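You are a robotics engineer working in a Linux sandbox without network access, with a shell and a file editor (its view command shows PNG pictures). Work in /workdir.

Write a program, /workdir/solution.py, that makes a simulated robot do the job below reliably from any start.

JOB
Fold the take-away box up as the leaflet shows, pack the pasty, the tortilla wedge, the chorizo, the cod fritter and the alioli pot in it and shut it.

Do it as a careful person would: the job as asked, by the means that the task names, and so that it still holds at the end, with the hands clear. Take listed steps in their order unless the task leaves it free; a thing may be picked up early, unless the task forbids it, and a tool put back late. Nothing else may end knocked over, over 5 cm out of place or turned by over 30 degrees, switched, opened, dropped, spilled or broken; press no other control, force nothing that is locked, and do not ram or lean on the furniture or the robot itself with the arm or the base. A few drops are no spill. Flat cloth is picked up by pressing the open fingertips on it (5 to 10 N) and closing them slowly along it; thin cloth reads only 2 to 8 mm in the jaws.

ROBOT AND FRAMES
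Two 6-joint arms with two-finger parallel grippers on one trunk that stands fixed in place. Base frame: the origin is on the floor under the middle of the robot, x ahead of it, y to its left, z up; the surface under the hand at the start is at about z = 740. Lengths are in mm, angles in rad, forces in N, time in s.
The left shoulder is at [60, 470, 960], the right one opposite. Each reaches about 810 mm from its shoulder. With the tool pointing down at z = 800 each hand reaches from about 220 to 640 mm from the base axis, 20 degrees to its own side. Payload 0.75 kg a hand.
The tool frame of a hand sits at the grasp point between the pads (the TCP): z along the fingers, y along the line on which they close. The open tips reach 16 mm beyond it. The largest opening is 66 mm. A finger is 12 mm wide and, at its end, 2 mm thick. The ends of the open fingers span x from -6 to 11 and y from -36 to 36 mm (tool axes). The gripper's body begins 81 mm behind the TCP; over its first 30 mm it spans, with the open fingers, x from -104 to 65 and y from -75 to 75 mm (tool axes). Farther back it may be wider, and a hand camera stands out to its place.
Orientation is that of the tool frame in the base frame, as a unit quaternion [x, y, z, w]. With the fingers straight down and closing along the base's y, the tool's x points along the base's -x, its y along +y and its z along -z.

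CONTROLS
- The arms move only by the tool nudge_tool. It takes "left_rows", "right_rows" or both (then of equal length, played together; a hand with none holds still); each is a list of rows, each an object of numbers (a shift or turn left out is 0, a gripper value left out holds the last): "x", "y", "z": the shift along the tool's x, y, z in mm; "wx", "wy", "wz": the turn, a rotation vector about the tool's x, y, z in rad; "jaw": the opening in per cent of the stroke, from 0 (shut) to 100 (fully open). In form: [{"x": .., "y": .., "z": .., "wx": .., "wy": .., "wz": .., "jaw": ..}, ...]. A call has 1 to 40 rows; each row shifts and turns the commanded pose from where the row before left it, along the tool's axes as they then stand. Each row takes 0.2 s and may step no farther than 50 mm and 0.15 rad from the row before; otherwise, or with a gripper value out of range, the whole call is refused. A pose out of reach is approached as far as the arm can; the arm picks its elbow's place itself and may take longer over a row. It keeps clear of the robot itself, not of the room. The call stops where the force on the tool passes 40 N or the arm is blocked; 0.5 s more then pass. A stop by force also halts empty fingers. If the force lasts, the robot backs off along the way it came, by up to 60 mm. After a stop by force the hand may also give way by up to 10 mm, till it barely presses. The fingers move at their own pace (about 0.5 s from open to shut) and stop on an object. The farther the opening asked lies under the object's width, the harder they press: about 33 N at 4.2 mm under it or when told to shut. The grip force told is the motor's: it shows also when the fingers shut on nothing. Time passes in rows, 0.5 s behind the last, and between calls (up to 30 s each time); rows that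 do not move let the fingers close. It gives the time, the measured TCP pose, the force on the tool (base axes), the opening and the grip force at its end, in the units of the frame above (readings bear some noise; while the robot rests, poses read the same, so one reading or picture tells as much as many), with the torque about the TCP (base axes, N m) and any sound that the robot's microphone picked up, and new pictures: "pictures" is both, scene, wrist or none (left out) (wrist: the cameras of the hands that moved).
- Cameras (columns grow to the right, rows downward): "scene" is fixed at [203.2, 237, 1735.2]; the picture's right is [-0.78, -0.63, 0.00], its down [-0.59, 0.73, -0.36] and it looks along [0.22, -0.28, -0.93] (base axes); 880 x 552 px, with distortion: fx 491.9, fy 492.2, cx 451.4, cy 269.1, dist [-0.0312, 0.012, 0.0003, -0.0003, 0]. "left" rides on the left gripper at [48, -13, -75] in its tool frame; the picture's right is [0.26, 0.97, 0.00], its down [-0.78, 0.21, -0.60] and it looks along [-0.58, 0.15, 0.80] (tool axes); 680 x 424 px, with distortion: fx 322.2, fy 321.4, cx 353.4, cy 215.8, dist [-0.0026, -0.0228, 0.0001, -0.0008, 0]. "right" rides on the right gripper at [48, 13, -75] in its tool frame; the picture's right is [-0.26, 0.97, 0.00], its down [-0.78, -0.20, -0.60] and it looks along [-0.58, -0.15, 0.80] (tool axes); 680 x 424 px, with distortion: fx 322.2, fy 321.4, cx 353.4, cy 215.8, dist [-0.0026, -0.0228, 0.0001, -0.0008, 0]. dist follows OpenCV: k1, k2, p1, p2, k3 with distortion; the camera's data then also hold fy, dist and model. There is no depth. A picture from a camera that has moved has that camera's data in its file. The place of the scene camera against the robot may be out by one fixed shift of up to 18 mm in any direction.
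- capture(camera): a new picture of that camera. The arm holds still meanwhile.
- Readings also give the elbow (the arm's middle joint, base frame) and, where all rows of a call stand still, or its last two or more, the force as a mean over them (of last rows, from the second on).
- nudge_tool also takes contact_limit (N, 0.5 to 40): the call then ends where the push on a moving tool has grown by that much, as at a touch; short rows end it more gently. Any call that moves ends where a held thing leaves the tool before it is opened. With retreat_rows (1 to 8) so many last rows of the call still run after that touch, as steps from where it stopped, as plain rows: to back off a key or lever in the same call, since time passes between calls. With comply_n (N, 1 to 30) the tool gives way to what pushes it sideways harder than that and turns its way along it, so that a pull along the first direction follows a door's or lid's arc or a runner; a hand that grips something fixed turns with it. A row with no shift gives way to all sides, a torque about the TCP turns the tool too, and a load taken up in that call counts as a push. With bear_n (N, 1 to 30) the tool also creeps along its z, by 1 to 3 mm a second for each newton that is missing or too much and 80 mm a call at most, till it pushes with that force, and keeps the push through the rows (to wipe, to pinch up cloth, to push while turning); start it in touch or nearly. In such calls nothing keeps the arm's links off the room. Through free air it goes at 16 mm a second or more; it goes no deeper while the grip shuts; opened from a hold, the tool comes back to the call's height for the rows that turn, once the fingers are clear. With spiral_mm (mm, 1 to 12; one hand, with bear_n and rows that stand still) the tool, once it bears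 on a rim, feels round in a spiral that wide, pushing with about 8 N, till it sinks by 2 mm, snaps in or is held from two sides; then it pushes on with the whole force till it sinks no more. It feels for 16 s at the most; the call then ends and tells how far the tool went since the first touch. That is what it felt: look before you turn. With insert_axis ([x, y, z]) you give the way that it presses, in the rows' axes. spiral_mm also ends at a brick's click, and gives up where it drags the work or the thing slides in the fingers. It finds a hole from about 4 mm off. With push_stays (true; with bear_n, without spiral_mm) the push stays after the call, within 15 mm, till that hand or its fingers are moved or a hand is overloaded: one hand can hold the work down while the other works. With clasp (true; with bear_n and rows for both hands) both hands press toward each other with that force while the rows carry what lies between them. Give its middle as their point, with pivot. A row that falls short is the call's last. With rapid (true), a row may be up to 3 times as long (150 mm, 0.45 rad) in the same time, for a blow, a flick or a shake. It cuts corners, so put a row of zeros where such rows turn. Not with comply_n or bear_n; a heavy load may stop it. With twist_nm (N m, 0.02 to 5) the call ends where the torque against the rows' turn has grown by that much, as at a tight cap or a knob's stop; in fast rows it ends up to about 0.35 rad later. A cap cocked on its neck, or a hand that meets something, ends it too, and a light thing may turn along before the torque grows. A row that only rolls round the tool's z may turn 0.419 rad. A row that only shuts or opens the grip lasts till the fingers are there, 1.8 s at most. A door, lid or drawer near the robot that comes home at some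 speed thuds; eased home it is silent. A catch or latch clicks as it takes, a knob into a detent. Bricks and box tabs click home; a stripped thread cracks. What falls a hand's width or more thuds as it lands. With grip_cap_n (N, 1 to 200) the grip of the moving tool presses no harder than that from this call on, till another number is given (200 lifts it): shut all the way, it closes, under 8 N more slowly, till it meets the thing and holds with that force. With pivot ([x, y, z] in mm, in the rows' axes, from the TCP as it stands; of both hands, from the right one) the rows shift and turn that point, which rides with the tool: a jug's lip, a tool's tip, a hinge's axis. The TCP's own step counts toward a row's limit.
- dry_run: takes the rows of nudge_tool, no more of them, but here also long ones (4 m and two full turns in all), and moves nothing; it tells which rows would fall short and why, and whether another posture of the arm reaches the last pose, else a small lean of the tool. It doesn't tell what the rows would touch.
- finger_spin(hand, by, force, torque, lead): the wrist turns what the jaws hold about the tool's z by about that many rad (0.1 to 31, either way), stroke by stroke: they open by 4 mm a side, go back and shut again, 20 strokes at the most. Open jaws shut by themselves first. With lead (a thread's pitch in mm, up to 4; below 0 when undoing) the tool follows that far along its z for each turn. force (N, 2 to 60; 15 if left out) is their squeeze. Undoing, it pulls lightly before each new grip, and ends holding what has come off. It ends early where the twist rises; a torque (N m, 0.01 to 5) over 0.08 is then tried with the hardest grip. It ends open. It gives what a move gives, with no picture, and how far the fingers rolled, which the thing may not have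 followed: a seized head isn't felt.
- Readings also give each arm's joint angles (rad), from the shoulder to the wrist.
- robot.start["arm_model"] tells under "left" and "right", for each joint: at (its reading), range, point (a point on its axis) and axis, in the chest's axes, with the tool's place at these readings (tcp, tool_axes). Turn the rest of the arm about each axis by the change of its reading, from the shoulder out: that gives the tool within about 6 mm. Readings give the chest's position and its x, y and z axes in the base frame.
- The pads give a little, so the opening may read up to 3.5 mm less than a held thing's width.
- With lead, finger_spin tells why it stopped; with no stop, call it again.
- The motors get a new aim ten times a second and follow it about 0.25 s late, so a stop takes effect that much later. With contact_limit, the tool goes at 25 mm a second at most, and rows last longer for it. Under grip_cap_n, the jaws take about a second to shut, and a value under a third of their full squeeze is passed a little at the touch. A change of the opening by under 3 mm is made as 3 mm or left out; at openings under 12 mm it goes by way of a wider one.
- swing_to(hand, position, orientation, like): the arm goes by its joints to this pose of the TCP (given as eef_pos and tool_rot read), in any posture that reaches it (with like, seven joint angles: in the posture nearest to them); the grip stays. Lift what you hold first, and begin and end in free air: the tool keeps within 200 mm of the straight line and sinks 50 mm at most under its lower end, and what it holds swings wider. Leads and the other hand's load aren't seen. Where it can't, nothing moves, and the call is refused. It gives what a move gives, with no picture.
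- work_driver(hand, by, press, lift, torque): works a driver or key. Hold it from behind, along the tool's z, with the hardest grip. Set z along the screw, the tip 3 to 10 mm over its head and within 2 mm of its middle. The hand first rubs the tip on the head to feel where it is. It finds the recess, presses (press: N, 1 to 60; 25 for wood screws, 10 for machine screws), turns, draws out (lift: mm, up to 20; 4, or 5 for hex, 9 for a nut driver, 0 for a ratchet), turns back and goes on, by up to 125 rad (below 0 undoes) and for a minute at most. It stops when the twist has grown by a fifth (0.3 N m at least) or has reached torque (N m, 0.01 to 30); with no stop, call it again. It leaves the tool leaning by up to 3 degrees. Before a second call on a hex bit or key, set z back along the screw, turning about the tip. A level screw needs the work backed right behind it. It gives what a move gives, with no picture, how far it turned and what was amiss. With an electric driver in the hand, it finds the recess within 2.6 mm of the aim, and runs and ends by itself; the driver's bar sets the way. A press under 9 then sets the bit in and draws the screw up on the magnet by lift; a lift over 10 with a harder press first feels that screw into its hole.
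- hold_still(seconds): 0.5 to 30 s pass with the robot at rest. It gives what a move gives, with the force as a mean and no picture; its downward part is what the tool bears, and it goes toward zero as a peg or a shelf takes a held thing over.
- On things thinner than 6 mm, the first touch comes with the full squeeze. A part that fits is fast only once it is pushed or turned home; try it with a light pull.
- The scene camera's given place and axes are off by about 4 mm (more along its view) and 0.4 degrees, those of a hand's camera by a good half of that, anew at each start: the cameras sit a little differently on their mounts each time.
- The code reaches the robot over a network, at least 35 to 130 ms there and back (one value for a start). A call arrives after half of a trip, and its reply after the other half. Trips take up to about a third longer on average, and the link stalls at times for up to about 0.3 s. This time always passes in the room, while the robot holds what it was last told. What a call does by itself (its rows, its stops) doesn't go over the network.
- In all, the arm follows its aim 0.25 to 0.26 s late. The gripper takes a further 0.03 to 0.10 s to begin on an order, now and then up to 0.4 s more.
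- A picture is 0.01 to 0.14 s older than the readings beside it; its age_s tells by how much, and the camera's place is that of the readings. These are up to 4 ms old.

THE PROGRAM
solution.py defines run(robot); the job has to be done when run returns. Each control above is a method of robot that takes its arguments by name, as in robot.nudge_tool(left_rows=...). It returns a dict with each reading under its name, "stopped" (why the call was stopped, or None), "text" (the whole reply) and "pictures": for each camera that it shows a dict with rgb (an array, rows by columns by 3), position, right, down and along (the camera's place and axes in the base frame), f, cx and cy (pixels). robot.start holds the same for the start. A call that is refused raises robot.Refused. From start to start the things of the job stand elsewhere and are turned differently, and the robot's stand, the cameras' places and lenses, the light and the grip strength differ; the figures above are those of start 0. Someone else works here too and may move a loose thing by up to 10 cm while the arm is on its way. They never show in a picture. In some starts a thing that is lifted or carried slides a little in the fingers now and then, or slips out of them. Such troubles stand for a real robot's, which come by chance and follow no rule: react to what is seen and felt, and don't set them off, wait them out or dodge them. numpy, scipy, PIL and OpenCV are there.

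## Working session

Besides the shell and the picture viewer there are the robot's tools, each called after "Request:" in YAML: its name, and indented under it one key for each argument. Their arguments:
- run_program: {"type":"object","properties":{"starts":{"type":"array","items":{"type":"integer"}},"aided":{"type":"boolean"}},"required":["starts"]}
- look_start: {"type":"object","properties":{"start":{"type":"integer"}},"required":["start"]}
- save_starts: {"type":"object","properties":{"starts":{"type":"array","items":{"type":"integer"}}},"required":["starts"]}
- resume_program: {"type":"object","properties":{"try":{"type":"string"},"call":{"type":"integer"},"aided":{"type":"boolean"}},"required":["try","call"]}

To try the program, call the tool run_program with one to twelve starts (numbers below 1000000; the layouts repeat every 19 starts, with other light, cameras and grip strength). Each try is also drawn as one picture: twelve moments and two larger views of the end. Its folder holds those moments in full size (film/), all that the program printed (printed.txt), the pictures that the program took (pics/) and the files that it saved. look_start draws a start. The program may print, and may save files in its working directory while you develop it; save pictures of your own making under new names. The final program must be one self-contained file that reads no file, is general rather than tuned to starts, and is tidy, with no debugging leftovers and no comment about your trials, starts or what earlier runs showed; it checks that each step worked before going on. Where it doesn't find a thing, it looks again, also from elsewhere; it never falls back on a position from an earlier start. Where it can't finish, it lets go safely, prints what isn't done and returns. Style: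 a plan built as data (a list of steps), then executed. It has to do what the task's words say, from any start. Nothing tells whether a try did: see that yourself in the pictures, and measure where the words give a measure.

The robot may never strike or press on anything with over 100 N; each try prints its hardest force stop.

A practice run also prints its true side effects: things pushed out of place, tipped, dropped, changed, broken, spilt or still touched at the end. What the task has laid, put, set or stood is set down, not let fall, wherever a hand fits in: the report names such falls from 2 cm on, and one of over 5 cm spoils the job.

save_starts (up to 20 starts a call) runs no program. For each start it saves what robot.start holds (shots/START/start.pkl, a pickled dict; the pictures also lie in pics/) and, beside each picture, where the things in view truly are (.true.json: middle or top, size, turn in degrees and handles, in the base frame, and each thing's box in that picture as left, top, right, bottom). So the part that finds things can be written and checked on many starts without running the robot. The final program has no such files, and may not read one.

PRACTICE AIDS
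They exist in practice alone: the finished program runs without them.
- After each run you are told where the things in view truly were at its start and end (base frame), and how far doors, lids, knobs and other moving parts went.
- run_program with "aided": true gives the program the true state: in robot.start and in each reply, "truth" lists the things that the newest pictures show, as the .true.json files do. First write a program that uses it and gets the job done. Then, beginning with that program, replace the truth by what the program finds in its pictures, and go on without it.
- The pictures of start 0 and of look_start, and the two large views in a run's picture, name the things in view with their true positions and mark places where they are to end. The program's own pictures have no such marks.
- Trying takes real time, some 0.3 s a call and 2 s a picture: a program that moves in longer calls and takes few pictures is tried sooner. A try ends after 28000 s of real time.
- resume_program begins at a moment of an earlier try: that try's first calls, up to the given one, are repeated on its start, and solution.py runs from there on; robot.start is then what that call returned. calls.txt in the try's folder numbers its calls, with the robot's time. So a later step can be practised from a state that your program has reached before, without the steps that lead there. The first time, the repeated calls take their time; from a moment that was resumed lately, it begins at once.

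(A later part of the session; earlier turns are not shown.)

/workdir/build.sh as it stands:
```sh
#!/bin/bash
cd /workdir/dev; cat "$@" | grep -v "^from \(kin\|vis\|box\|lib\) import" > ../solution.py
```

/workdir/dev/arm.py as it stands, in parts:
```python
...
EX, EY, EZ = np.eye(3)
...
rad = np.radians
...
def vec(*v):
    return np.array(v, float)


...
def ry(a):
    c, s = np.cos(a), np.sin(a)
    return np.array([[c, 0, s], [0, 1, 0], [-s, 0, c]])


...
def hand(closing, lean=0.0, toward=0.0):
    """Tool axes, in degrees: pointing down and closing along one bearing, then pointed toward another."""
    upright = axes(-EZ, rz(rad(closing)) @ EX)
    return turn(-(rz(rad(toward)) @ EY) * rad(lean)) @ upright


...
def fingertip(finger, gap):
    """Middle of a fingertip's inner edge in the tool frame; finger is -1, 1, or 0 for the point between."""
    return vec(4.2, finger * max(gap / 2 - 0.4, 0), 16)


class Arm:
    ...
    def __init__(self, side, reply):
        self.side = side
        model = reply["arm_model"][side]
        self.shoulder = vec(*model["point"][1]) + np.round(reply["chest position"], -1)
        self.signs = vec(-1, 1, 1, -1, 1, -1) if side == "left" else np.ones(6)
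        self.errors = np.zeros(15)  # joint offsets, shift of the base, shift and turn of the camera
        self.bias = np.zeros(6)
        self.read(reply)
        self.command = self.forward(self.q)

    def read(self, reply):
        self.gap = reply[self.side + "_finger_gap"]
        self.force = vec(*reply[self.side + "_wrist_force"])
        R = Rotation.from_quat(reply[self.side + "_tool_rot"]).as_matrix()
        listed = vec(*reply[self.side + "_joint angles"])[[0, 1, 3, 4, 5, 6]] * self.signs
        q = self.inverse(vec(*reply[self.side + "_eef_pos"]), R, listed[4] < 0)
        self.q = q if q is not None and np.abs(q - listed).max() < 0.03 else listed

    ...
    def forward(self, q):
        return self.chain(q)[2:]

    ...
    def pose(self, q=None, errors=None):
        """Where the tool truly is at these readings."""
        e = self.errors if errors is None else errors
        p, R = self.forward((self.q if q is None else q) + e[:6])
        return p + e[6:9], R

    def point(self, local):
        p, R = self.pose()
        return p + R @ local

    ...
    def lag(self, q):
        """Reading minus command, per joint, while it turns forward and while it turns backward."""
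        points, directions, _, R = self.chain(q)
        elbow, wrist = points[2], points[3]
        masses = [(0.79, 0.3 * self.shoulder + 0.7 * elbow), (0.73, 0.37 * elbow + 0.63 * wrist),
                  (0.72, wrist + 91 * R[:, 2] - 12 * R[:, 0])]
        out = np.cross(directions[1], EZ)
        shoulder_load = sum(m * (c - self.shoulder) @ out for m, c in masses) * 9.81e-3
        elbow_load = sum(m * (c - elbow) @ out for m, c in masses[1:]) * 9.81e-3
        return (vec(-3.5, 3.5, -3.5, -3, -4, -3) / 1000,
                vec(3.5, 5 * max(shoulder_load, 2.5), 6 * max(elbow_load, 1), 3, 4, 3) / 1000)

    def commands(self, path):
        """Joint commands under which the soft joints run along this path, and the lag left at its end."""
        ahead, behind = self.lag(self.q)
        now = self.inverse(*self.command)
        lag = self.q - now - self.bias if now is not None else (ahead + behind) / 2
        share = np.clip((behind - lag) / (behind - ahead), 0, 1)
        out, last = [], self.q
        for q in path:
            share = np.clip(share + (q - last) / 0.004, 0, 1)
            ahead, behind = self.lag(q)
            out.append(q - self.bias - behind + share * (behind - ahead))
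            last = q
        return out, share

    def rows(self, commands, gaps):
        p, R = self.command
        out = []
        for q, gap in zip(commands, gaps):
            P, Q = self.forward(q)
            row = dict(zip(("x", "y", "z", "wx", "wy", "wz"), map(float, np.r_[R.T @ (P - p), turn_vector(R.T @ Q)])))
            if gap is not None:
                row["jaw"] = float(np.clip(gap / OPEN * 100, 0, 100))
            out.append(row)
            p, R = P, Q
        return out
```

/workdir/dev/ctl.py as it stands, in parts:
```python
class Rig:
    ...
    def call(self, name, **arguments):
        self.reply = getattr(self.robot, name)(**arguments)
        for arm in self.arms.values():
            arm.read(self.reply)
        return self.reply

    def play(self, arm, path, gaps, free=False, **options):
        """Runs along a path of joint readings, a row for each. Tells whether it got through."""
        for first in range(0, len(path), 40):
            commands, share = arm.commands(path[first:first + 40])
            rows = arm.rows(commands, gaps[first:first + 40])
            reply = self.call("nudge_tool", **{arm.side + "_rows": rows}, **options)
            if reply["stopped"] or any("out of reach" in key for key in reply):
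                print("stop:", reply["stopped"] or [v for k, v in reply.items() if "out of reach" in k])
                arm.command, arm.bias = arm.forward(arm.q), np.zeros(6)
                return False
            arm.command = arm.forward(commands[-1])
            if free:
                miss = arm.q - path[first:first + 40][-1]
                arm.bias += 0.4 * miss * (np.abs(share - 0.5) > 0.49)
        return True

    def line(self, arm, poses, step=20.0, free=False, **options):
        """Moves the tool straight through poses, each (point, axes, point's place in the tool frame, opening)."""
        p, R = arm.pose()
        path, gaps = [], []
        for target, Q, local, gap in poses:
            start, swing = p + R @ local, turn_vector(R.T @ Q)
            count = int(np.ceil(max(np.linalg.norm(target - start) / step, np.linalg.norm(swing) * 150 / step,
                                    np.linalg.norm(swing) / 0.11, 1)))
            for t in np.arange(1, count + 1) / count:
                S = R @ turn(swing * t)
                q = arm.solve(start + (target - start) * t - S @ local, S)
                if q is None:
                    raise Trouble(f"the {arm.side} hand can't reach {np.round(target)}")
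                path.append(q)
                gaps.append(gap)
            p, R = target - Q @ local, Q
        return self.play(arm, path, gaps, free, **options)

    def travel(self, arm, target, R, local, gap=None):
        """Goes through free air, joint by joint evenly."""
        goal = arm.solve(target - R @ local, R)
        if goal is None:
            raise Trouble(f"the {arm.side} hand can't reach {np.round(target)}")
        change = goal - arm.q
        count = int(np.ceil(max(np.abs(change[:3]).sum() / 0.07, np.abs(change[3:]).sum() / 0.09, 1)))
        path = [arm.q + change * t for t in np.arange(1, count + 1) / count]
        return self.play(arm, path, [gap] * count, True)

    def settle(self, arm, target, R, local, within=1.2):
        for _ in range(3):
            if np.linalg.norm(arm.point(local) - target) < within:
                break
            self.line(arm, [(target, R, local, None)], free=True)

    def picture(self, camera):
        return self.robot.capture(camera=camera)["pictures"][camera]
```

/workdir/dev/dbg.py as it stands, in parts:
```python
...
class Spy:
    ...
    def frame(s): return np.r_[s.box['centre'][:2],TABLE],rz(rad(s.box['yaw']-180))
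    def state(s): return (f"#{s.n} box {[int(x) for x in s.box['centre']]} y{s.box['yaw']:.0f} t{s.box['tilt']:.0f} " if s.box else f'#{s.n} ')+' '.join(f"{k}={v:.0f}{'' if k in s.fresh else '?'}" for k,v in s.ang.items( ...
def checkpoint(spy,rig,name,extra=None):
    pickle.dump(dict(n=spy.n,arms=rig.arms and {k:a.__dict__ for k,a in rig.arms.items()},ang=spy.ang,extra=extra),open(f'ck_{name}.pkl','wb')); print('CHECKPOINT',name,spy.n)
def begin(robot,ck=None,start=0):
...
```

```bash
cd /workdir/dev; python3 - <<'E'
s=open('arm.py').read()
a=s.index('        out = np.cross(directions[1], EZ)'); b=s.index('    def rows(self')
s=s[:a]+'''        out = np.cross(directions[1], EZ)
        shoulder = sum(m * (c - self.shoulder) @ out for m, c in masses) * 9.81e-3
        bend = sum(m * (c - elbow) @ out for m, c in masses[1:]) * 9.81e-3
        roll = 0.08 * np.cross(masses[2][1] - wrist, -EZ) @ directions[3]
        return (vec(-3, 1.5 + 0.5 * shoulder, -4 + bend, roll - 3, -3.8, -2.5) / 1000,
                vec(3, 4 + 4.25 * shoulder, -1.2 + 5.9 * max(bend, 0), roll + 3, 3.8, 2.5) / 1000)

    def commands(self, path, last):
        """Joint commands under which the soft joints run on from last along this path."""
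        out = []
        for q in path:
            self.heading = np.clip(self.heading + (q - last) / 0.003, 0, 1)
            ahead, behind = self.lag(q)
            out.append(q - behind + self.heading * (behind - ahead))
            last = q
        return out

    def take_command(self, q):
        """Notes a joint command that was reached by other means than a known path."""
        ahead, behind = self.lag(q)
        self.command, self.aim = self.forward(q), self.q
        self.heading = np.clip((behind - (self.q - q)) / (behind - ahead), 0, 1)

'''+s[b:]
s=s.replace('''        self.bias = np.zeros(6)
        self.read(reply)
        self.command = self.forward(self.q)
''','''        self.read(reply)
        self.take_command(self.q)
''')
open('arm.py','w').write(s)
s=open('ctl.py').read()
a=s.index('    def play('); b=s.index('        path, gaps = [], []')
s=s[:a]+'''    def anchor(self, arm):
        """Gives the arm an absolute command where it stands, so that the rows have a known origin."""
        q = arm.q - sum(arm.lag(arm.q)) / 2
        p, R = arm.forward(q)
        like = np.insert(q * arm.signs, 2, 0.0)
        self.call("swing_to", hand=arm.side, position=p.tolist(), like=like.tolist(),
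                  orientation=Rotation.from_matrix(R).as_quat().tolist())
        arm.take_command(q)

    def play(self, arm, path, gaps, free=False, **options):
        """Runs along a path of joint readings, a row for each. Tells whether it got through."""
        for first in range(0, len(path), 40):
            part = path[first:first + 40]
            commands = arm.commands(part, arm.q if free and not first else arm.aim)
            reply = self.call("nudge_tool", **{arm.side + "_rows": arm.rows(commands, gaps[first:first + 40])}, **options)
            if reply["stopped"] or any("out of reach" in key for key in reply):
                print("stop:", reply["stopped"] or [v for k, v in reply.items() if "out of reach" in k])
                arm.take_command(arm.q)
                return False
            arm.command, arm.aim = arm.forward(commands[-1]), part[-1]
        return True

    def line(self, arm, poses, step=20.0, free=False, **options):
        """Moves the tool straight through poses, each (point, axes, point's place in the tool frame, opening)."""
        p, R = arm.pose(arm.aim)
'''+s[b:]
s=s.replace('''        change = goal - arm.q
''','''        change = goal - arm.aim
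''').replace("path = [arm.q + change * t","path = [arm.aim + change * t")
a=s.index('    def settle('); b=s.index('    def picture')
s=s[:a]+s[b:]
open('ctl.py','w').write(s)
E
cat > e1.py <<'E'
def run(robot):
    spy,rig,_=begin(robot); L=rig.left
    B,BR=spy.frame(); W=lambda *v:B+BR@vec(*v)
    def say(tag): 
        print(tag,spy.state(),'gap',L.gap,'F',L.force,'gf',rig.reply['left_gripper_force'],'in',BR.T@(L.point(fingertip(1,L.gap))-B),'out',BR.T@(L.point(fingertip(-1,L.gap))-B))
    try:
        H=lambda a:BR@ry(rad(a))@hand(0)   # +y finger is inner; a>0 leans the body inward
        inner=fingertip(1,66); rig.anchor(L)
        rig.travel(L,W(-83,0,40),H(-2.6),inner,66); say('above')
        rig.line(L,[(W(-83,0,10),H(-2.6),inner,66)],step=8); say('near')
        rig.line(L,[(W(-83,0,-1),H(-2.6),inner,66)],step=3); say('down')
        checkpoint(spy,rig,'down')
        rig.line(L,[(W(-83,0,-1),H(-2.6),fingertip(1,61),0)]*6,grip_cap_n=4); say('pinch')
        g=L.gap
        for a in (-2,-1.5,-1,0,1,2,4,6,10,15,20):
            rig.line(L,[(W(-83,0,-1),H(a),fingertip(1,L.gap),None)],step=1); say(f'a={a}')
            if L.gap<50: break
        rig.line(L,[(W(-83,0,4),H(a),fingertip(1,L.gap),None),(W(-83,0,4),H(a),fingertip(1,66),66)],step=3); say('open')
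        rig.line(L,[(W(-84,0,80),H(a),fingertip(1,L.gap),66)],pictures='both'); say('up')
    finally: pickle.dump(spy.log,open('log.pkl','wb'))
E
../build.sh arm.py ctl.py dbg.py e1.py
```

```text
(no output)
```

Request:
run_program:
  starts: [0]
  aided: true

```text
start 0: the program ran to its end; ended at 28 s after 15 calls; force stops 0; side effects: none; picture: runs/008_start0/film.png
truly, at the start (base frame, mm): take-away box middle [458.0, 229.0, 741.0], turned 180.0 degrees; pasty middle [328.0, -305.0, 754.0], turned -86.0 degrees; take-away box inside top [458.0, 227.0, 743.0], turned 180.0 degrees; tortilla wedge middle [390.0, -305.0, 757.0], turned -90.0 degrees; chorizo middle [452.0, -305.0, 756.0], turned -96.0 degrees; cod fritter middle [510.0, -305.0, 758.0], turned -82.0 degrees; alioli pot middle [572.0, -305.0, 759.0], turned -90.0 degrees; black order tray middle [450.0, -305.0, 746.0], turned -90.0 degrees; take-away box right back ear middle [338.0, 104.0, 741.0], turned to 0.0 degrees (shut 90.0, open 0.0); take-away box right lid wing middle [347.0, -20.0, 741.0], turned to 0.0 degrees (shut 90.0, open 0.0); take-away box lid flap middle [458.0, -133.0, 741.0], turned to 0.0 degrees (shut 90.0, open 0.0); take-away box back wall middle [458.0, 103.0, 741.0], turned to -0.0 degrees (shut 90.0, open 0.0); take-away box lid middle [458.0, -17.0, 741.0], turned to 0.0 degrees (shut 90.0, open 0.0); take-away box right side middle [338.0, 229.0, 741.0], turned to 0.0 degrees (shut 90.0, open 0.0); take-away box left lid wing middle [569.0, -21.0, 741.0], turned to 0.0 degrees (shut 90.0, open 0.0); take-away box left back ear middle [578.0, 104.0, 741.0], turned to 0.0 degrees (shut 90.0, open 0.0)
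truly, at the end (base frame, mm): take-away box middle [466.0, 226.0, 742.0], turned -180.0 degrees; pasty middle [328.0, -305.0, 754.0], turned -86.0 degrees; take-away box inside top [466.0, 224.0, 743.0], turned -180.0 degrees; tortilla wedge middle [390.0, -305.0, 757.0], turned -90.0 degrees; chorizo middle [452.0, -305.0, 756.0], turned -96.0 degrees; cod fritter middle [510.0, -305.0, 758.0], turned -82.0 degrees; alioli pot middle [572.0, -305.0, 759.0], turned -90.0 degrees; take-away box right side middle [346.0, 225.0, 742.0], turned to 0.4 degrees (shut 90.0, open 0.0); take-away box right back ear middle [347.0, 100.0, 742.0], turned to 0.0 degrees (shut 90.0, open 0.0); take-away box right front ear middle [345.0, 353.0, 742.0], turned to 0.0 degrees (shut 90.0, open 0.0); take-away box back wall middle [467.0, 100.0, 741.0], turned to -0.0 degrees (shut 90.0, open 0.0); take-away box front wall middle [466.0, 352.0, 742.0], turned to 0.0 degrees (shut 90.0, open 0.0); take-away box wall top middle [466.0, 379.0, 742.0], turned to -0.0 degrees (shut 90.0, open 0.0); take-away box inner wall middle [465.0, 406.0, 742.0], turned to -0.0 degrees (shut 90.0, open 0.0); take-away box left side middle [587.0, 227.0, 742.0], turned to 0.0 degrees (shut 90.0, open 0.0); black order tray middle [450.0, -305.0, 746.0], turned -90.0 degrees
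truly, parts that move: take-away box right back ear turns from 90 (shut) to 0 (open) degrees: 0 at the start, 0 to 0 on the way, 0 at the end; take-away box right lid wing turns from 90 (shut) to 0 (open) degrees: 0 at the start, 0 to 0 on the way, 0 at the end; take-away box lid flap turns from 90 (shut) to 0 (open) degrees: 0 at the start, 0 to 0 on the way, 0 at the end; take-away box back wall turns from 90 (shut) to 0 (open) degrees: -0 at the start, -0 to -0 on the way, -0 at the end; take-away box lid turns from 90 (shut) to 0 (open) degrees: 0 at the start, 0 to 0 on the way, 0 at the end; take-away box right side turns from 90 (shut) to 0 (open) degrees: 0 at the start, 0 to 6.9 on the way, 0.4 at the end; take-away box left lid wing turns from 90 (shut) to 0 (open) degrees: 0 at the start, 0 to 0 on the way, 0 at the end; take-away box left back ear turns from 90 (shut) to 0 (open) degrees: 0 at the start, 0 to 0 on the way, 0 at the end
above #2 box [458, 229, 741] y180 t0  gap 66.1 F [ 5.7 -6.8 -4. ] gf 0.0 in [-83.4   0.3  40.8] out [-148.6    0.1   37.8]
near #3 box [458, 229, 741] y180 t0  gap 66.1 F [ 0.8 -1.7  3.2] gf 0.2 in [-83.1   0.8   8.9] out [-148.4    0.6    5.9]
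down #4 box [459, 229, 741] y180 t0  gap 66.1 F [-2.6  2.  17.9] gf 0.1 in [-82.5   0.8   3.5] out [-147.8    0.5    0.2]
CHECKPOINT down 4
pinch #5 box [460, 228, 741] y-180 t0  gap 60.2 F [-8.3  6.8 14.4] gf 3.7 in [-82.3  -0.8   3.6] out [-141.6   -1.1    0.7]
a=-2 #6 box [461, 228, 741] y-180 t0 sideN=1 gap 60.2 F [-8.4  6.5 13.2] gf 4.8 in [-82.3  -0.9   3.7] out [-141.6   -1.2    1.3]
a=-1.5 #7 box [461, 228, 741] y-180 t0 sideN=2 gap 60.2 F [-7.7  6.2 12.2] gf 3.9 in [-82.3  -0.9   3.6] out [-141.7   -1.1    1.8]
a=-1 #8 box [461, 228, 741] y-180 t0 sideN=2 gap 59.9 F [-8.1  5.1 14.8] gf 4.0 in [-82.4  -0.9   3.6] out [-141.4   -1.1    2.2]
a=0 #9 box [461, 228, 741] y-180 t0 sideN=3 gap 59.9 F [-8.9  6.5 12.8] gf 3.5 in [-82.2  -0.8   3.8] out [-141.3   -1.1    3.4]
a=1 #10 box [461, 228, 741] y-180 t0 sideN=5 gap 59.9 F [-8.8  6.4 13. ] gf 3.0 in [-82.1  -1.    3.6] out [-141.2   -1.3    4.4]
a=2 #11 box [461, 228, 741] y-180 t0 sideN=6 gap 59.9 F [-8.8  6.4 14. ] gf 4.0 in [-82.   -1.    3.5] out [-141.1   -1.3    5.1]
a=4 #12 box [461, 228, 741] y-180 t0 sideN=7 gap 59.9 F [-8.4  5.6 14. ] gf 3.2 in [-82.2  -1.    3.5] out [-141.1   -1.5    7.3]
a=6 #13 box [455, 228, 741] y-179 t0  gap 35.8 F [-1.6  2.1  5. ] gf 0.4 in [-90.4  -1.3   3.6] out [-125.2   -1.4    6.9]
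open #14 box [466, 226, 742] y-180 t0  gap 65.8 F [ 7.1 -6.5 -5.3] gf 0.1 in [-82.   -0.7   5.8] out [-146.7   -0.6   12.4]
up #15 box [466, 226, 742] y-180 t0  gap 65.8 F [ 0.6 -0.5 -5.3] gf 0.0 in [-83.3  -1.2  81.3] out [-148.    -1.2   87.5]
```

```bash
cd /workdir; ls; ls dev; cat dev/arm.py
```

```text
build.sh
dev
mont.py
pics
rect.py
runs
shots
solution.py
start0
view
arm.py
cal1.pkl
cal1.py
cal2.py
cal3.py
ctl.py
dbg.py
e1.py
e_cal.py
e_servo.py
e_shape.py
errs.pkl
kin.py
servo.py
servo2.py
shp.py
tips.py
"""Folds the take-away box, packs the five foods in it and shuts it."""
import cv2
import numpy as np
from scipy.ndimage import map_coordinates
from scipy.optimize import least_squares
from scipy.spatial.transform import Rotation

# ---------------------------------------------------------------- geometry

EX, EY, EZ = np.eye(3)
TABLE = 740.0
rad = np.radians


class Trouble(Exception):
    """A step can't be done."""


def vec(*v):
    return np.array(v, float)


def unit(v):
    return np.asarray(v, float) / np.linalg.norm(v)


def turn(v):
    return cv2.Rodrigues(np.asarray(v, float))[0]


def turn_vector(R):
    return Rotation.from_matrix(R).as_rotvec()


def rx(a):
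    c, s = np.cos(a), np.sin(a)
    return np.array([[1, 0, 0], [0, c, -s], [0, s, c]])


def ry(a):
    c, s = np.cos(a), np.sin(a)
    return np.array([[c, 0, s], [0, 1, 0], [-s, 0, c]])


def rz(a):
    c, s = np.cos(a), np.sin(a)
    return np.array([[c, -s, 0], [s, c, 0], [0, 0, 1]])


def wrap(a):
    return (a + np.pi) % (2 * np.pi) - np.pi


def axes(z, y):
    """Tool axes with the fingers along z, closing as nearly along y as may be."""
    z = unit(z)
    y = unit(np.asarray(y, float) - z * np.dot(y, z))
    return np.stack([np.cross(y, z), y, z], 1)


def hand(closing, lean=0.0, toward=0.0):
    """Tool axes, in degrees: pointing down and closing along one bearing, then pointed toward another."""
    upright = axes(-EZ, rz(rad(closing)) @ EX)
    return turn(-(rz(rad(toward)) @ EY) * rad(lean)) @ upright


# ---------------------------------------------------------------- the arms

JOINT_RANGE = np.array([[-3.054, 3.054], [-1.815, 1.2217], [0.035, 3.107],
                        [-3.054, 3.054], [-1.8326, 2.199], [-3.054, 3.054]])
UPPER_ARM, FOREARM, WRIST_TO_TCP = vec(59.55, 0, 300), 300.0, 199.7
OPEN = 66.0


def fingertip(finger, gap):
    """Middle of a fingertip's inner edge in the tool frame; finger is -1, 1, or 0 for the point between."""
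    return vec(4.2, finger * max(gap / 2 - 0.4, 0), 16)


class Arm:
    """One arm: its kinematics, how it differs from its readings, and how it trails its command."""

    def __init__(self, side, reply):
        self.side = side
        model = reply["arm_model"][side]
        self.shoulder = vec(*model["point"][1]) + np.round(reply["chest position"], -1)
        self.signs = vec(-1, 1, 1, -1, 1, -1) if side == "left" else np.ones(6)
        self.errors = np.zeros(15)  # joint offsets, shift of the base, shift and turn of the camera
        self.read(reply)
        self.take_command(self.q)

    def read(self, reply):
        self.gap = reply[self.side + "_finger_gap"]
        self.force = vec(*reply[self.side + "_wrist_force"])
        R = Rotation.from_quat(reply[self.side + "_tool_rot"]).as_matrix()
        listed = vec(*reply[self.side + "_joint angles"])[[0, 1, 3, 4, 5, 6]] * self.signs
        q = self.inverse(vec(*reply[self.side + "_eef_pos"]), R, listed[4] < 0)
        self.q = q if q is not None and np.abs(q - listed).max() < 0.03 else listed

    def chain(self, q):
        """Points on the six axes, their directions, and the tool's pose."""
        waist = rz(q[0])
        upper = waist @ ry(q[1])
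        fore = upper @ ry(q[2])
        rolled = fore @ rz(q[3])
        R = rolled @ ry(q[4]) @ rz(q[5])
        elbow = self.shoulder + upper @ UPPER_ARM
        wrist = elbow + fore[:, 2] * FOREARM
        points = [self.shoulder, self.shoulder, elbow, wrist, wrist, wrist]
        directions = [EZ, waist[:, 1], waist[:, 1], fore[:, 2], rolled[:, 1], R[:, 2]]
        return points, directions, wrist + R[:, 2] * WRIST_TO_TCP, R

    def forward(self, q):
        return self.chain(q)[2:]

    def inverse(self, p, R, flipped=False):
        w = p - R[:, 2] * WRIST_TO_TCP - self.shoulder
        length, crook = np.linalg.norm(UPPER_ARM), np.arctan2(UPPER_ARM[0], UPPER_ARM[2])
        cosine = (w @ w - length ** 2 - FOREARM ** 2) / (2 * length * FOREARM)
        if abs(cosine) > 1:
            return None
        bend = np.arccos(cosine)
        q0 = np.arctan2(w[1], w[0])
        q1 = (np.arctan2(np.hypot(w[0], w[1]), w[2]) - crook
              - np.arctan2(FOREARM * np.sin(bend), length + FOREARM * cosine))
        M = (rz(q0) @ ry(q1 + bend + crook)).T @ R
        q3, q4, q5 = np.arctan2(M[1, 2], M[0, 2]), np.arccos(np.clip(M[2, 2], -1, 1)), np.arctan2(M[2, 1], -M[2, 0])
        if flipped:
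            q3, q4, q5 = wrap(q3 + np.pi), -q4, wrap(q5 + np.pi)
        return vec(q0, q1, bend + crook, q3, q4, q5)

    def pose(self, q=None, errors=None):
        """Where the tool truly is at these readings."""
        e = self.errors if errors is None else errors
        p, R = self.forward((self.q if q is None else q) + e[:6])
        return p + e[6:9], R

    def point(self, local):
        p, R = self.pose()
        return p + R @ local

    def solve(self, p, R):
        """The readings that put the tool truly there, or None where the joints can't do it."""
        q = self.inverse(p - self.errors[6:9], R)
        if q is None:
            return None
        q = q - self.errors[:6]
        inside = np.minimum(q - JOINT_RANGE[:, 0], JOINT_RANGE[:, 1] - q).min() > 0.04
        return q if inside and q[2] > 0.35 and q[4] > 0.12 else None

    def lag(self, q):
        """Reading minus command, per joint, while it turns forward and while it turns backward."""
        points, directions, _, R = self.chain(q)
        elbow, wrist = points[2], points[3]
        masses = [(0.79, 0.3 * self.shoulder + 0.7 * elbow), (0.73, 0.37 * elbow + 0.63 * wrist),
                  (0.72, wrist + 91 * R[:, 2] - 12 * R[:, 0])]
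        out = np.cross(directions[1], EZ)
        shoulder = sum(m * (c - self.shoulder) @ out for m, c in masses) * 9.81e-3
        bend = sum(m * (c - elbow) @ out for m, c in masses[1:]) * 9.81e-3
        roll = 0.08 * np.cross(masses[2][1] - wrist, -EZ) @ directions[3]
        return (vec(-3, 1.5 + 0.5 * shoulder, -4 + bend, roll - 3, -3.8, -2.5) / 1000,
                vec(3, 4 + 4.25 * shoulder, -1.2 + 5.9 * max(bend, 0), roll + 3, 3.8, 2.5) / 1000)

    def commands(self, path, last):
        """Joint commands under which the soft joints run on from last along this path."""
        out = []
        for q in path:
            self.heading = np.clip(self.heading + (q - last) / 0.003, 0, 1)
            ahead, behind = self.lag(q)
            out.append(q - behind + self.heading * (behind - ahead))
            last = q
        return out

    def take_command(self, q):
        """Notes a joint command that was reached by other means than a known path."""
        ahead, behind = self.lag(q)
        self.command, self.aim = self.forward(q), self.q
        self.heading = np.clip((behind - (self.q - q)) / (behind - ahead), 0, 1)

    def rows(self, commands, gaps):
        p, R = self.command
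        out = []
        for q, gap in zip(commands, gaps):
            P, Q = self.forward(q)
            row = dict(zip(("x", "y", "z", "wx", "wy", "wz"), map(float, np.r_[R.T @ (P - p), turn_vector(R.T @ Q)])))
            if gap is not None:
                row["jaw"] = float(np.clip(gap / OPEN * 100, 0, 100))
            out.append(row)
            p, R = P, Q
        return out
```

```bash
cd /workdir; cat dev/ctl.py; cat dev/dbg.py; cat dev/e1.py; cat build.sh; cat mont.py; cat rect.py
```

```text
class Rig:
    """The robot: moves its arms and takes its pictures."""

    def __init__(self, robot):
        self.robot = robot
        self.arms = {side: Arm(side, robot.start) for side in ("left", "right")}
        self.left, self.right = self.arms.values()
        self.reply = robot.start

    def call(self, name, **arguments):
        self.reply = getattr(self.robot, name)(**arguments)
        for arm in self.arms.values():
            arm.read(self.reply)
        return self.reply

    def anchor(self, arm):
        """Gives the arm an absolute command where it stands, so that the rows have a known origin."""
        q = arm.q - sum(arm.lag(arm.q)) / 2
        p, R = arm.forward(q)
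        like = np.insert(q * arm.signs, 2, 0.0)
        self.call("swing_to", hand=arm.side, position=p.tolist(), like=like.tolist(),
                  orientation=Rotation.from_matrix(R).as_quat().tolist())
        arm.take_command(q)

    def play(self, arm, path, gaps, free=False, **options):
        """Runs along a path of joint readings, a row for each. Tells whether it got through."""
        for first in range(0, len(path), 40):
            part = path[first:first + 40]
            commands = arm.commands(part, arm.q if free and not first else arm.aim)
            reply = self.call("nudge_tool", **{arm.side + "_rows": arm.rows(commands, gaps[first:first + 40])}, **options)
            if reply["stopped"] or any("out of reach" in key for key in reply):
                print("stop:", reply["stopped"] or [v for k, v in reply.items() if "out of reach" in k])
                arm.take_command(arm.q)
                return False
            arm.command, arm.aim = arm.forward(commands[-1]), part[-1]
        return True

    def line(self, arm, poses, step=20.0, free=False, **options):
        """Moves the tool straight through poses, each (point, axes, point's place in the tool frame, opening)."""
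        p, R = arm.pose(arm.aim)
        path, gaps = [], []
        for target, Q, local, gap in poses:
            start, swing = p + R @ local, turn_vector(R.T @ Q)
            count = int(np.ceil(max(np.linalg.norm(target - start) / step, np.linalg.norm(swing) * 150 / step,
                                    np.linalg.norm(swing) / 0.11, 1)))
            for t in np.arange(1, count + 1) / count:
                S = R @ turn(swing * t)
                q = arm.solve(start + (target - start) * t - S @ local, S)
                if q is None:
                    raise Trouble(f"the {arm.side} hand can't reach {np.round(target)}")
                path.append(q)
                gaps.append(gap)
            p, R = target - Q @ local, Q
        return self.play(arm, path, gaps, free, **options)

    def travel(self, arm, target, R, local, gap=None):
        """Goes through free air, joint by joint evenly."""
        goal = arm.solve(target - R @ local, R)
        if goal is None:
            raise Trouble(f"the {arm.side} hand can't reach {np.round(target)}")
        change = goal - arm.aim
        count = int(np.ceil(max(np.abs(change[:3]).sum() / 0.07, np.abs(change[3:]).sum() / 0.09, 1)))
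        path = [arm.aim + change * t for t in np.arange(1, count + 1) / count]
        return self.play(arm, path, [gap] * count, True)

    def picture(self, camera):
        return self.robot.capture(camera=camera)["pictures"][camera]

import pickle, os
np.set_printoptions(precision=1,suppress=True,linewidth=200)
SHORT={'right side':'sideN','left side':'sideF','right front ear':'earNf','left front ear':'earFf','right back ear':'earNb','left back ear':'earFb','front wall':'front','wall top':'top','inner wall':'inner','back wall':'back','lid':'lid','right lid wing':'wingN','left lid wing':'wingF','lid flap':'flap'}
class Spy:
    """Logs each call; keeps the latest truth."""
    def __init__(s,robot,start=None):
        s.r=robot; s.start=start or robot.start; s.Refused=robot.Refused; s.log=[]; s.ang={}; s.n=0; s.box=None; s.things={}; s.see(robot.start)
    def see(s,r):
        s.fresh={}
        for t in r.get('truth',[]):
            s.things[t['name']]=t
            if t['name']=='take-away box': s.box=t
            if 'now' in t and t['name'][14:] in SHORT: s.ang[SHORT[t['name'][14:]]]=s.fresh[SHORT[t['name'][14:]]]=t['now']
        if 'sound' in r or 'heard' in r.get('text',''): print('   SOUND',[l for l in r['text'].split('\n') if 'sound' in l or 'heard' in l])
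    def __getattr__(s,name):
        def f(**k):
            r=getattr(s.r,name)(**k); s.n+=1; s.see(r); s.log.append((name,k,{a:b for a,b in r.items() if a!='pictures'})); return r
        return f
    def frame(s): return np.r_[s.box['centre'][:2],TABLE],rz(rad(s.box['yaw']-180))
    def state(s): return (f"#{s.n} box {[int(x) for x in s.box['centre']]} y{s.box['yaw']:.0f} t{s.box['tilt']:.0f} " if s.box else f'#{s.n} ')+' '.join(f"{k}={v:.0f}{'' if k in s.fresh else '?'}" for k,v in s.ang.items() if abs(v)>0.6)
def checkpoint(spy,rig,name,extra=None):
    pickle.dump(dict(n=spy.n,arms=rig.arms and {k:a.__dict__ for k,a in rig.arms.items()},ang=spy.ang,extra=extra),open(f'ck_{name}.pkl','wb')); print('CHECKPOINT',name,spy.n)
def begin(robot,ck=None,start=0):
    spy=Spy(robot)
    if 'arm_model' not in robot.start: spy.start=dict(robot.start,arm_model=pickle.load(open('/workdir/shots/0/start.pkl','rb'))['arm_model'])
    rig=Rig(spy); extra=None
    if ck:
        d=pickle.load(open('/workdir/runs/'+ck,'rb')); spy.n=d['n']; spy.ang={**d['ang'],**spy.ang}; extra=d['extra']
        for k,a in d['arms'].items(): rig.arms[k].__dict__.update(a)
    elif start is not None:
        for k,e in pickle.load(open('/workdir/dev/errs.pkl','rb'))[start].items(): rig.arms[k].errors=e
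    return spy,rig,extra
def run(robot):
    spy,rig,_=begin(robot); L=rig.left
    B,BR=spy.frame(); W=lambda *v:B+BR@vec(*v)
    def say(tag): 
        print(tag,spy.state(),'gap',L.gap,'F',L.force,'gf',rig.reply['left_gripper_force'],'in',BR.T@(L.point(fingertip(1,L.gap))-B),'out',BR.T@(L.point(fingertip(-1,L.gap))-B))
    try:
        H=lambda a:BR@ry(rad(a))@hand(0)   # +y finger is inner; a>0 leans the body inward
        inner=fingertip(1,66); rig.anchor(L)
        rig.travel(L,W(-83,0,40),H(-2.6),inner,66); say('above')
        rig.line(L,[(W(-83,0,10),H(-2.6),inner,66)],step=8); say('near')
        rig.line(L,[(W(-83,0,-1),H(-2.6),inner,66)],step=3); say('down')
        checkpoint(spy,rig,'down')
        rig.line(L,[(W(-83,0,-1),H(-2.6),fingertip(1,61),0)]*6,grip_cap_n=4); say('pinch')
        g=L.gap
        for a in (-2,-1.5,-1,0,1,2,4,6,10,15,20):
            rig.line(L,[(W(-83,0,-1),H(a),fingertip(1,L.gap),None)],step=1); say(f'a={a}')
            if L.gap<50: break
        rig.line(L,[(W(-83,0,4),H(a),fingertip(1,L.gap),None),(W(-83,0,4),H(a),fingertip(1,66),66)],step=3); say('open')
        rig.line(L,[(W(-84,0,80),H(a),fingertip(1,L.gap),66)],pictures='both'); say('up')
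    finally: pickle.dump(spy.log,open('log.pkl','wb'))
#!/bin/bash
cd /workdir/dev; cat "$@" | grep -v "^from \(kin\|vis\|box\|lib\) import" > ../solution.py
import sys
from PIL import Image, ImageDraw
def mont(files,out,cols=2,scale=1.0,crop=None):
    ims=[Image.open(f).convert('RGB') if isinstance(f,str) else Image.fromarray(f) for f in files]
    if crop: ims=[i.crop(crop) for i in ims]
    ims=[i.resize((int(i.width*scale),int(i.height*scale)),Image.LANCZOS) for i in ims]
    w=max(i.width for i in ims); h=max(i.height for i in ims)
    W=Image.new('RGB',(w*cols,h*((len(ims)+cols-1)//cols)))
    for k,i in enumerate(ims):
        ImageDraw.Draw(i).text((3,3),files[k].split('/')[-1][:-4] if isinstance(files[k],str) else str(k),fill=(255,255,0))
        W.paste(i,((k%cols)*w,(k//cols)*h))
    W.save(out)
if __name__=='__main__':
    mont(sys.argv[3:],'/workdir/view/a.png',int(sys.argv[1]),float(sys.argv[2]))
import numpy as np, cv2, pickle, json
def proj(p,P):
    P=np.asarray(P,float); d=P-np.asarray(p['position'])
    x=d@np.asarray(p['right']); y=d@np.asarray(p['down']); z=d@np.asarray(p['along'])
    x=x/z;y=y/z;k1,k2,p1,p2,k3=p.get('dist',[0]*5); r2=x*x+y*y
    k=1+k1*r2+k2*r2*r2+k3*r2**3
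    xd=x*k+2*p1*x*y+p2*(r2+2*x*x); yd=y*k+p1*(r2+2*y*y)+2*p2*x*y
    return np.stack([p['f']*xd+p['cx'],p.get('fy',p['f'])*yd+p['cy']],-1)
def plane_view(p,o,ex,ey,w,h,s):
    u,v=np.meshgrid(np.arange(int(w*s))/s,np.arange(int(h*s))/s)
    P=np.asarray(o)+u[...,None]*np.asarray(ex)+v[...,None]*np.asarray(ey)
    uv=proj(p,P).astype(np.float32)
    return cv2.remap(p['rgb'],uv[...,0],uv[...,1],cv2.INTER_CUBIC)
```

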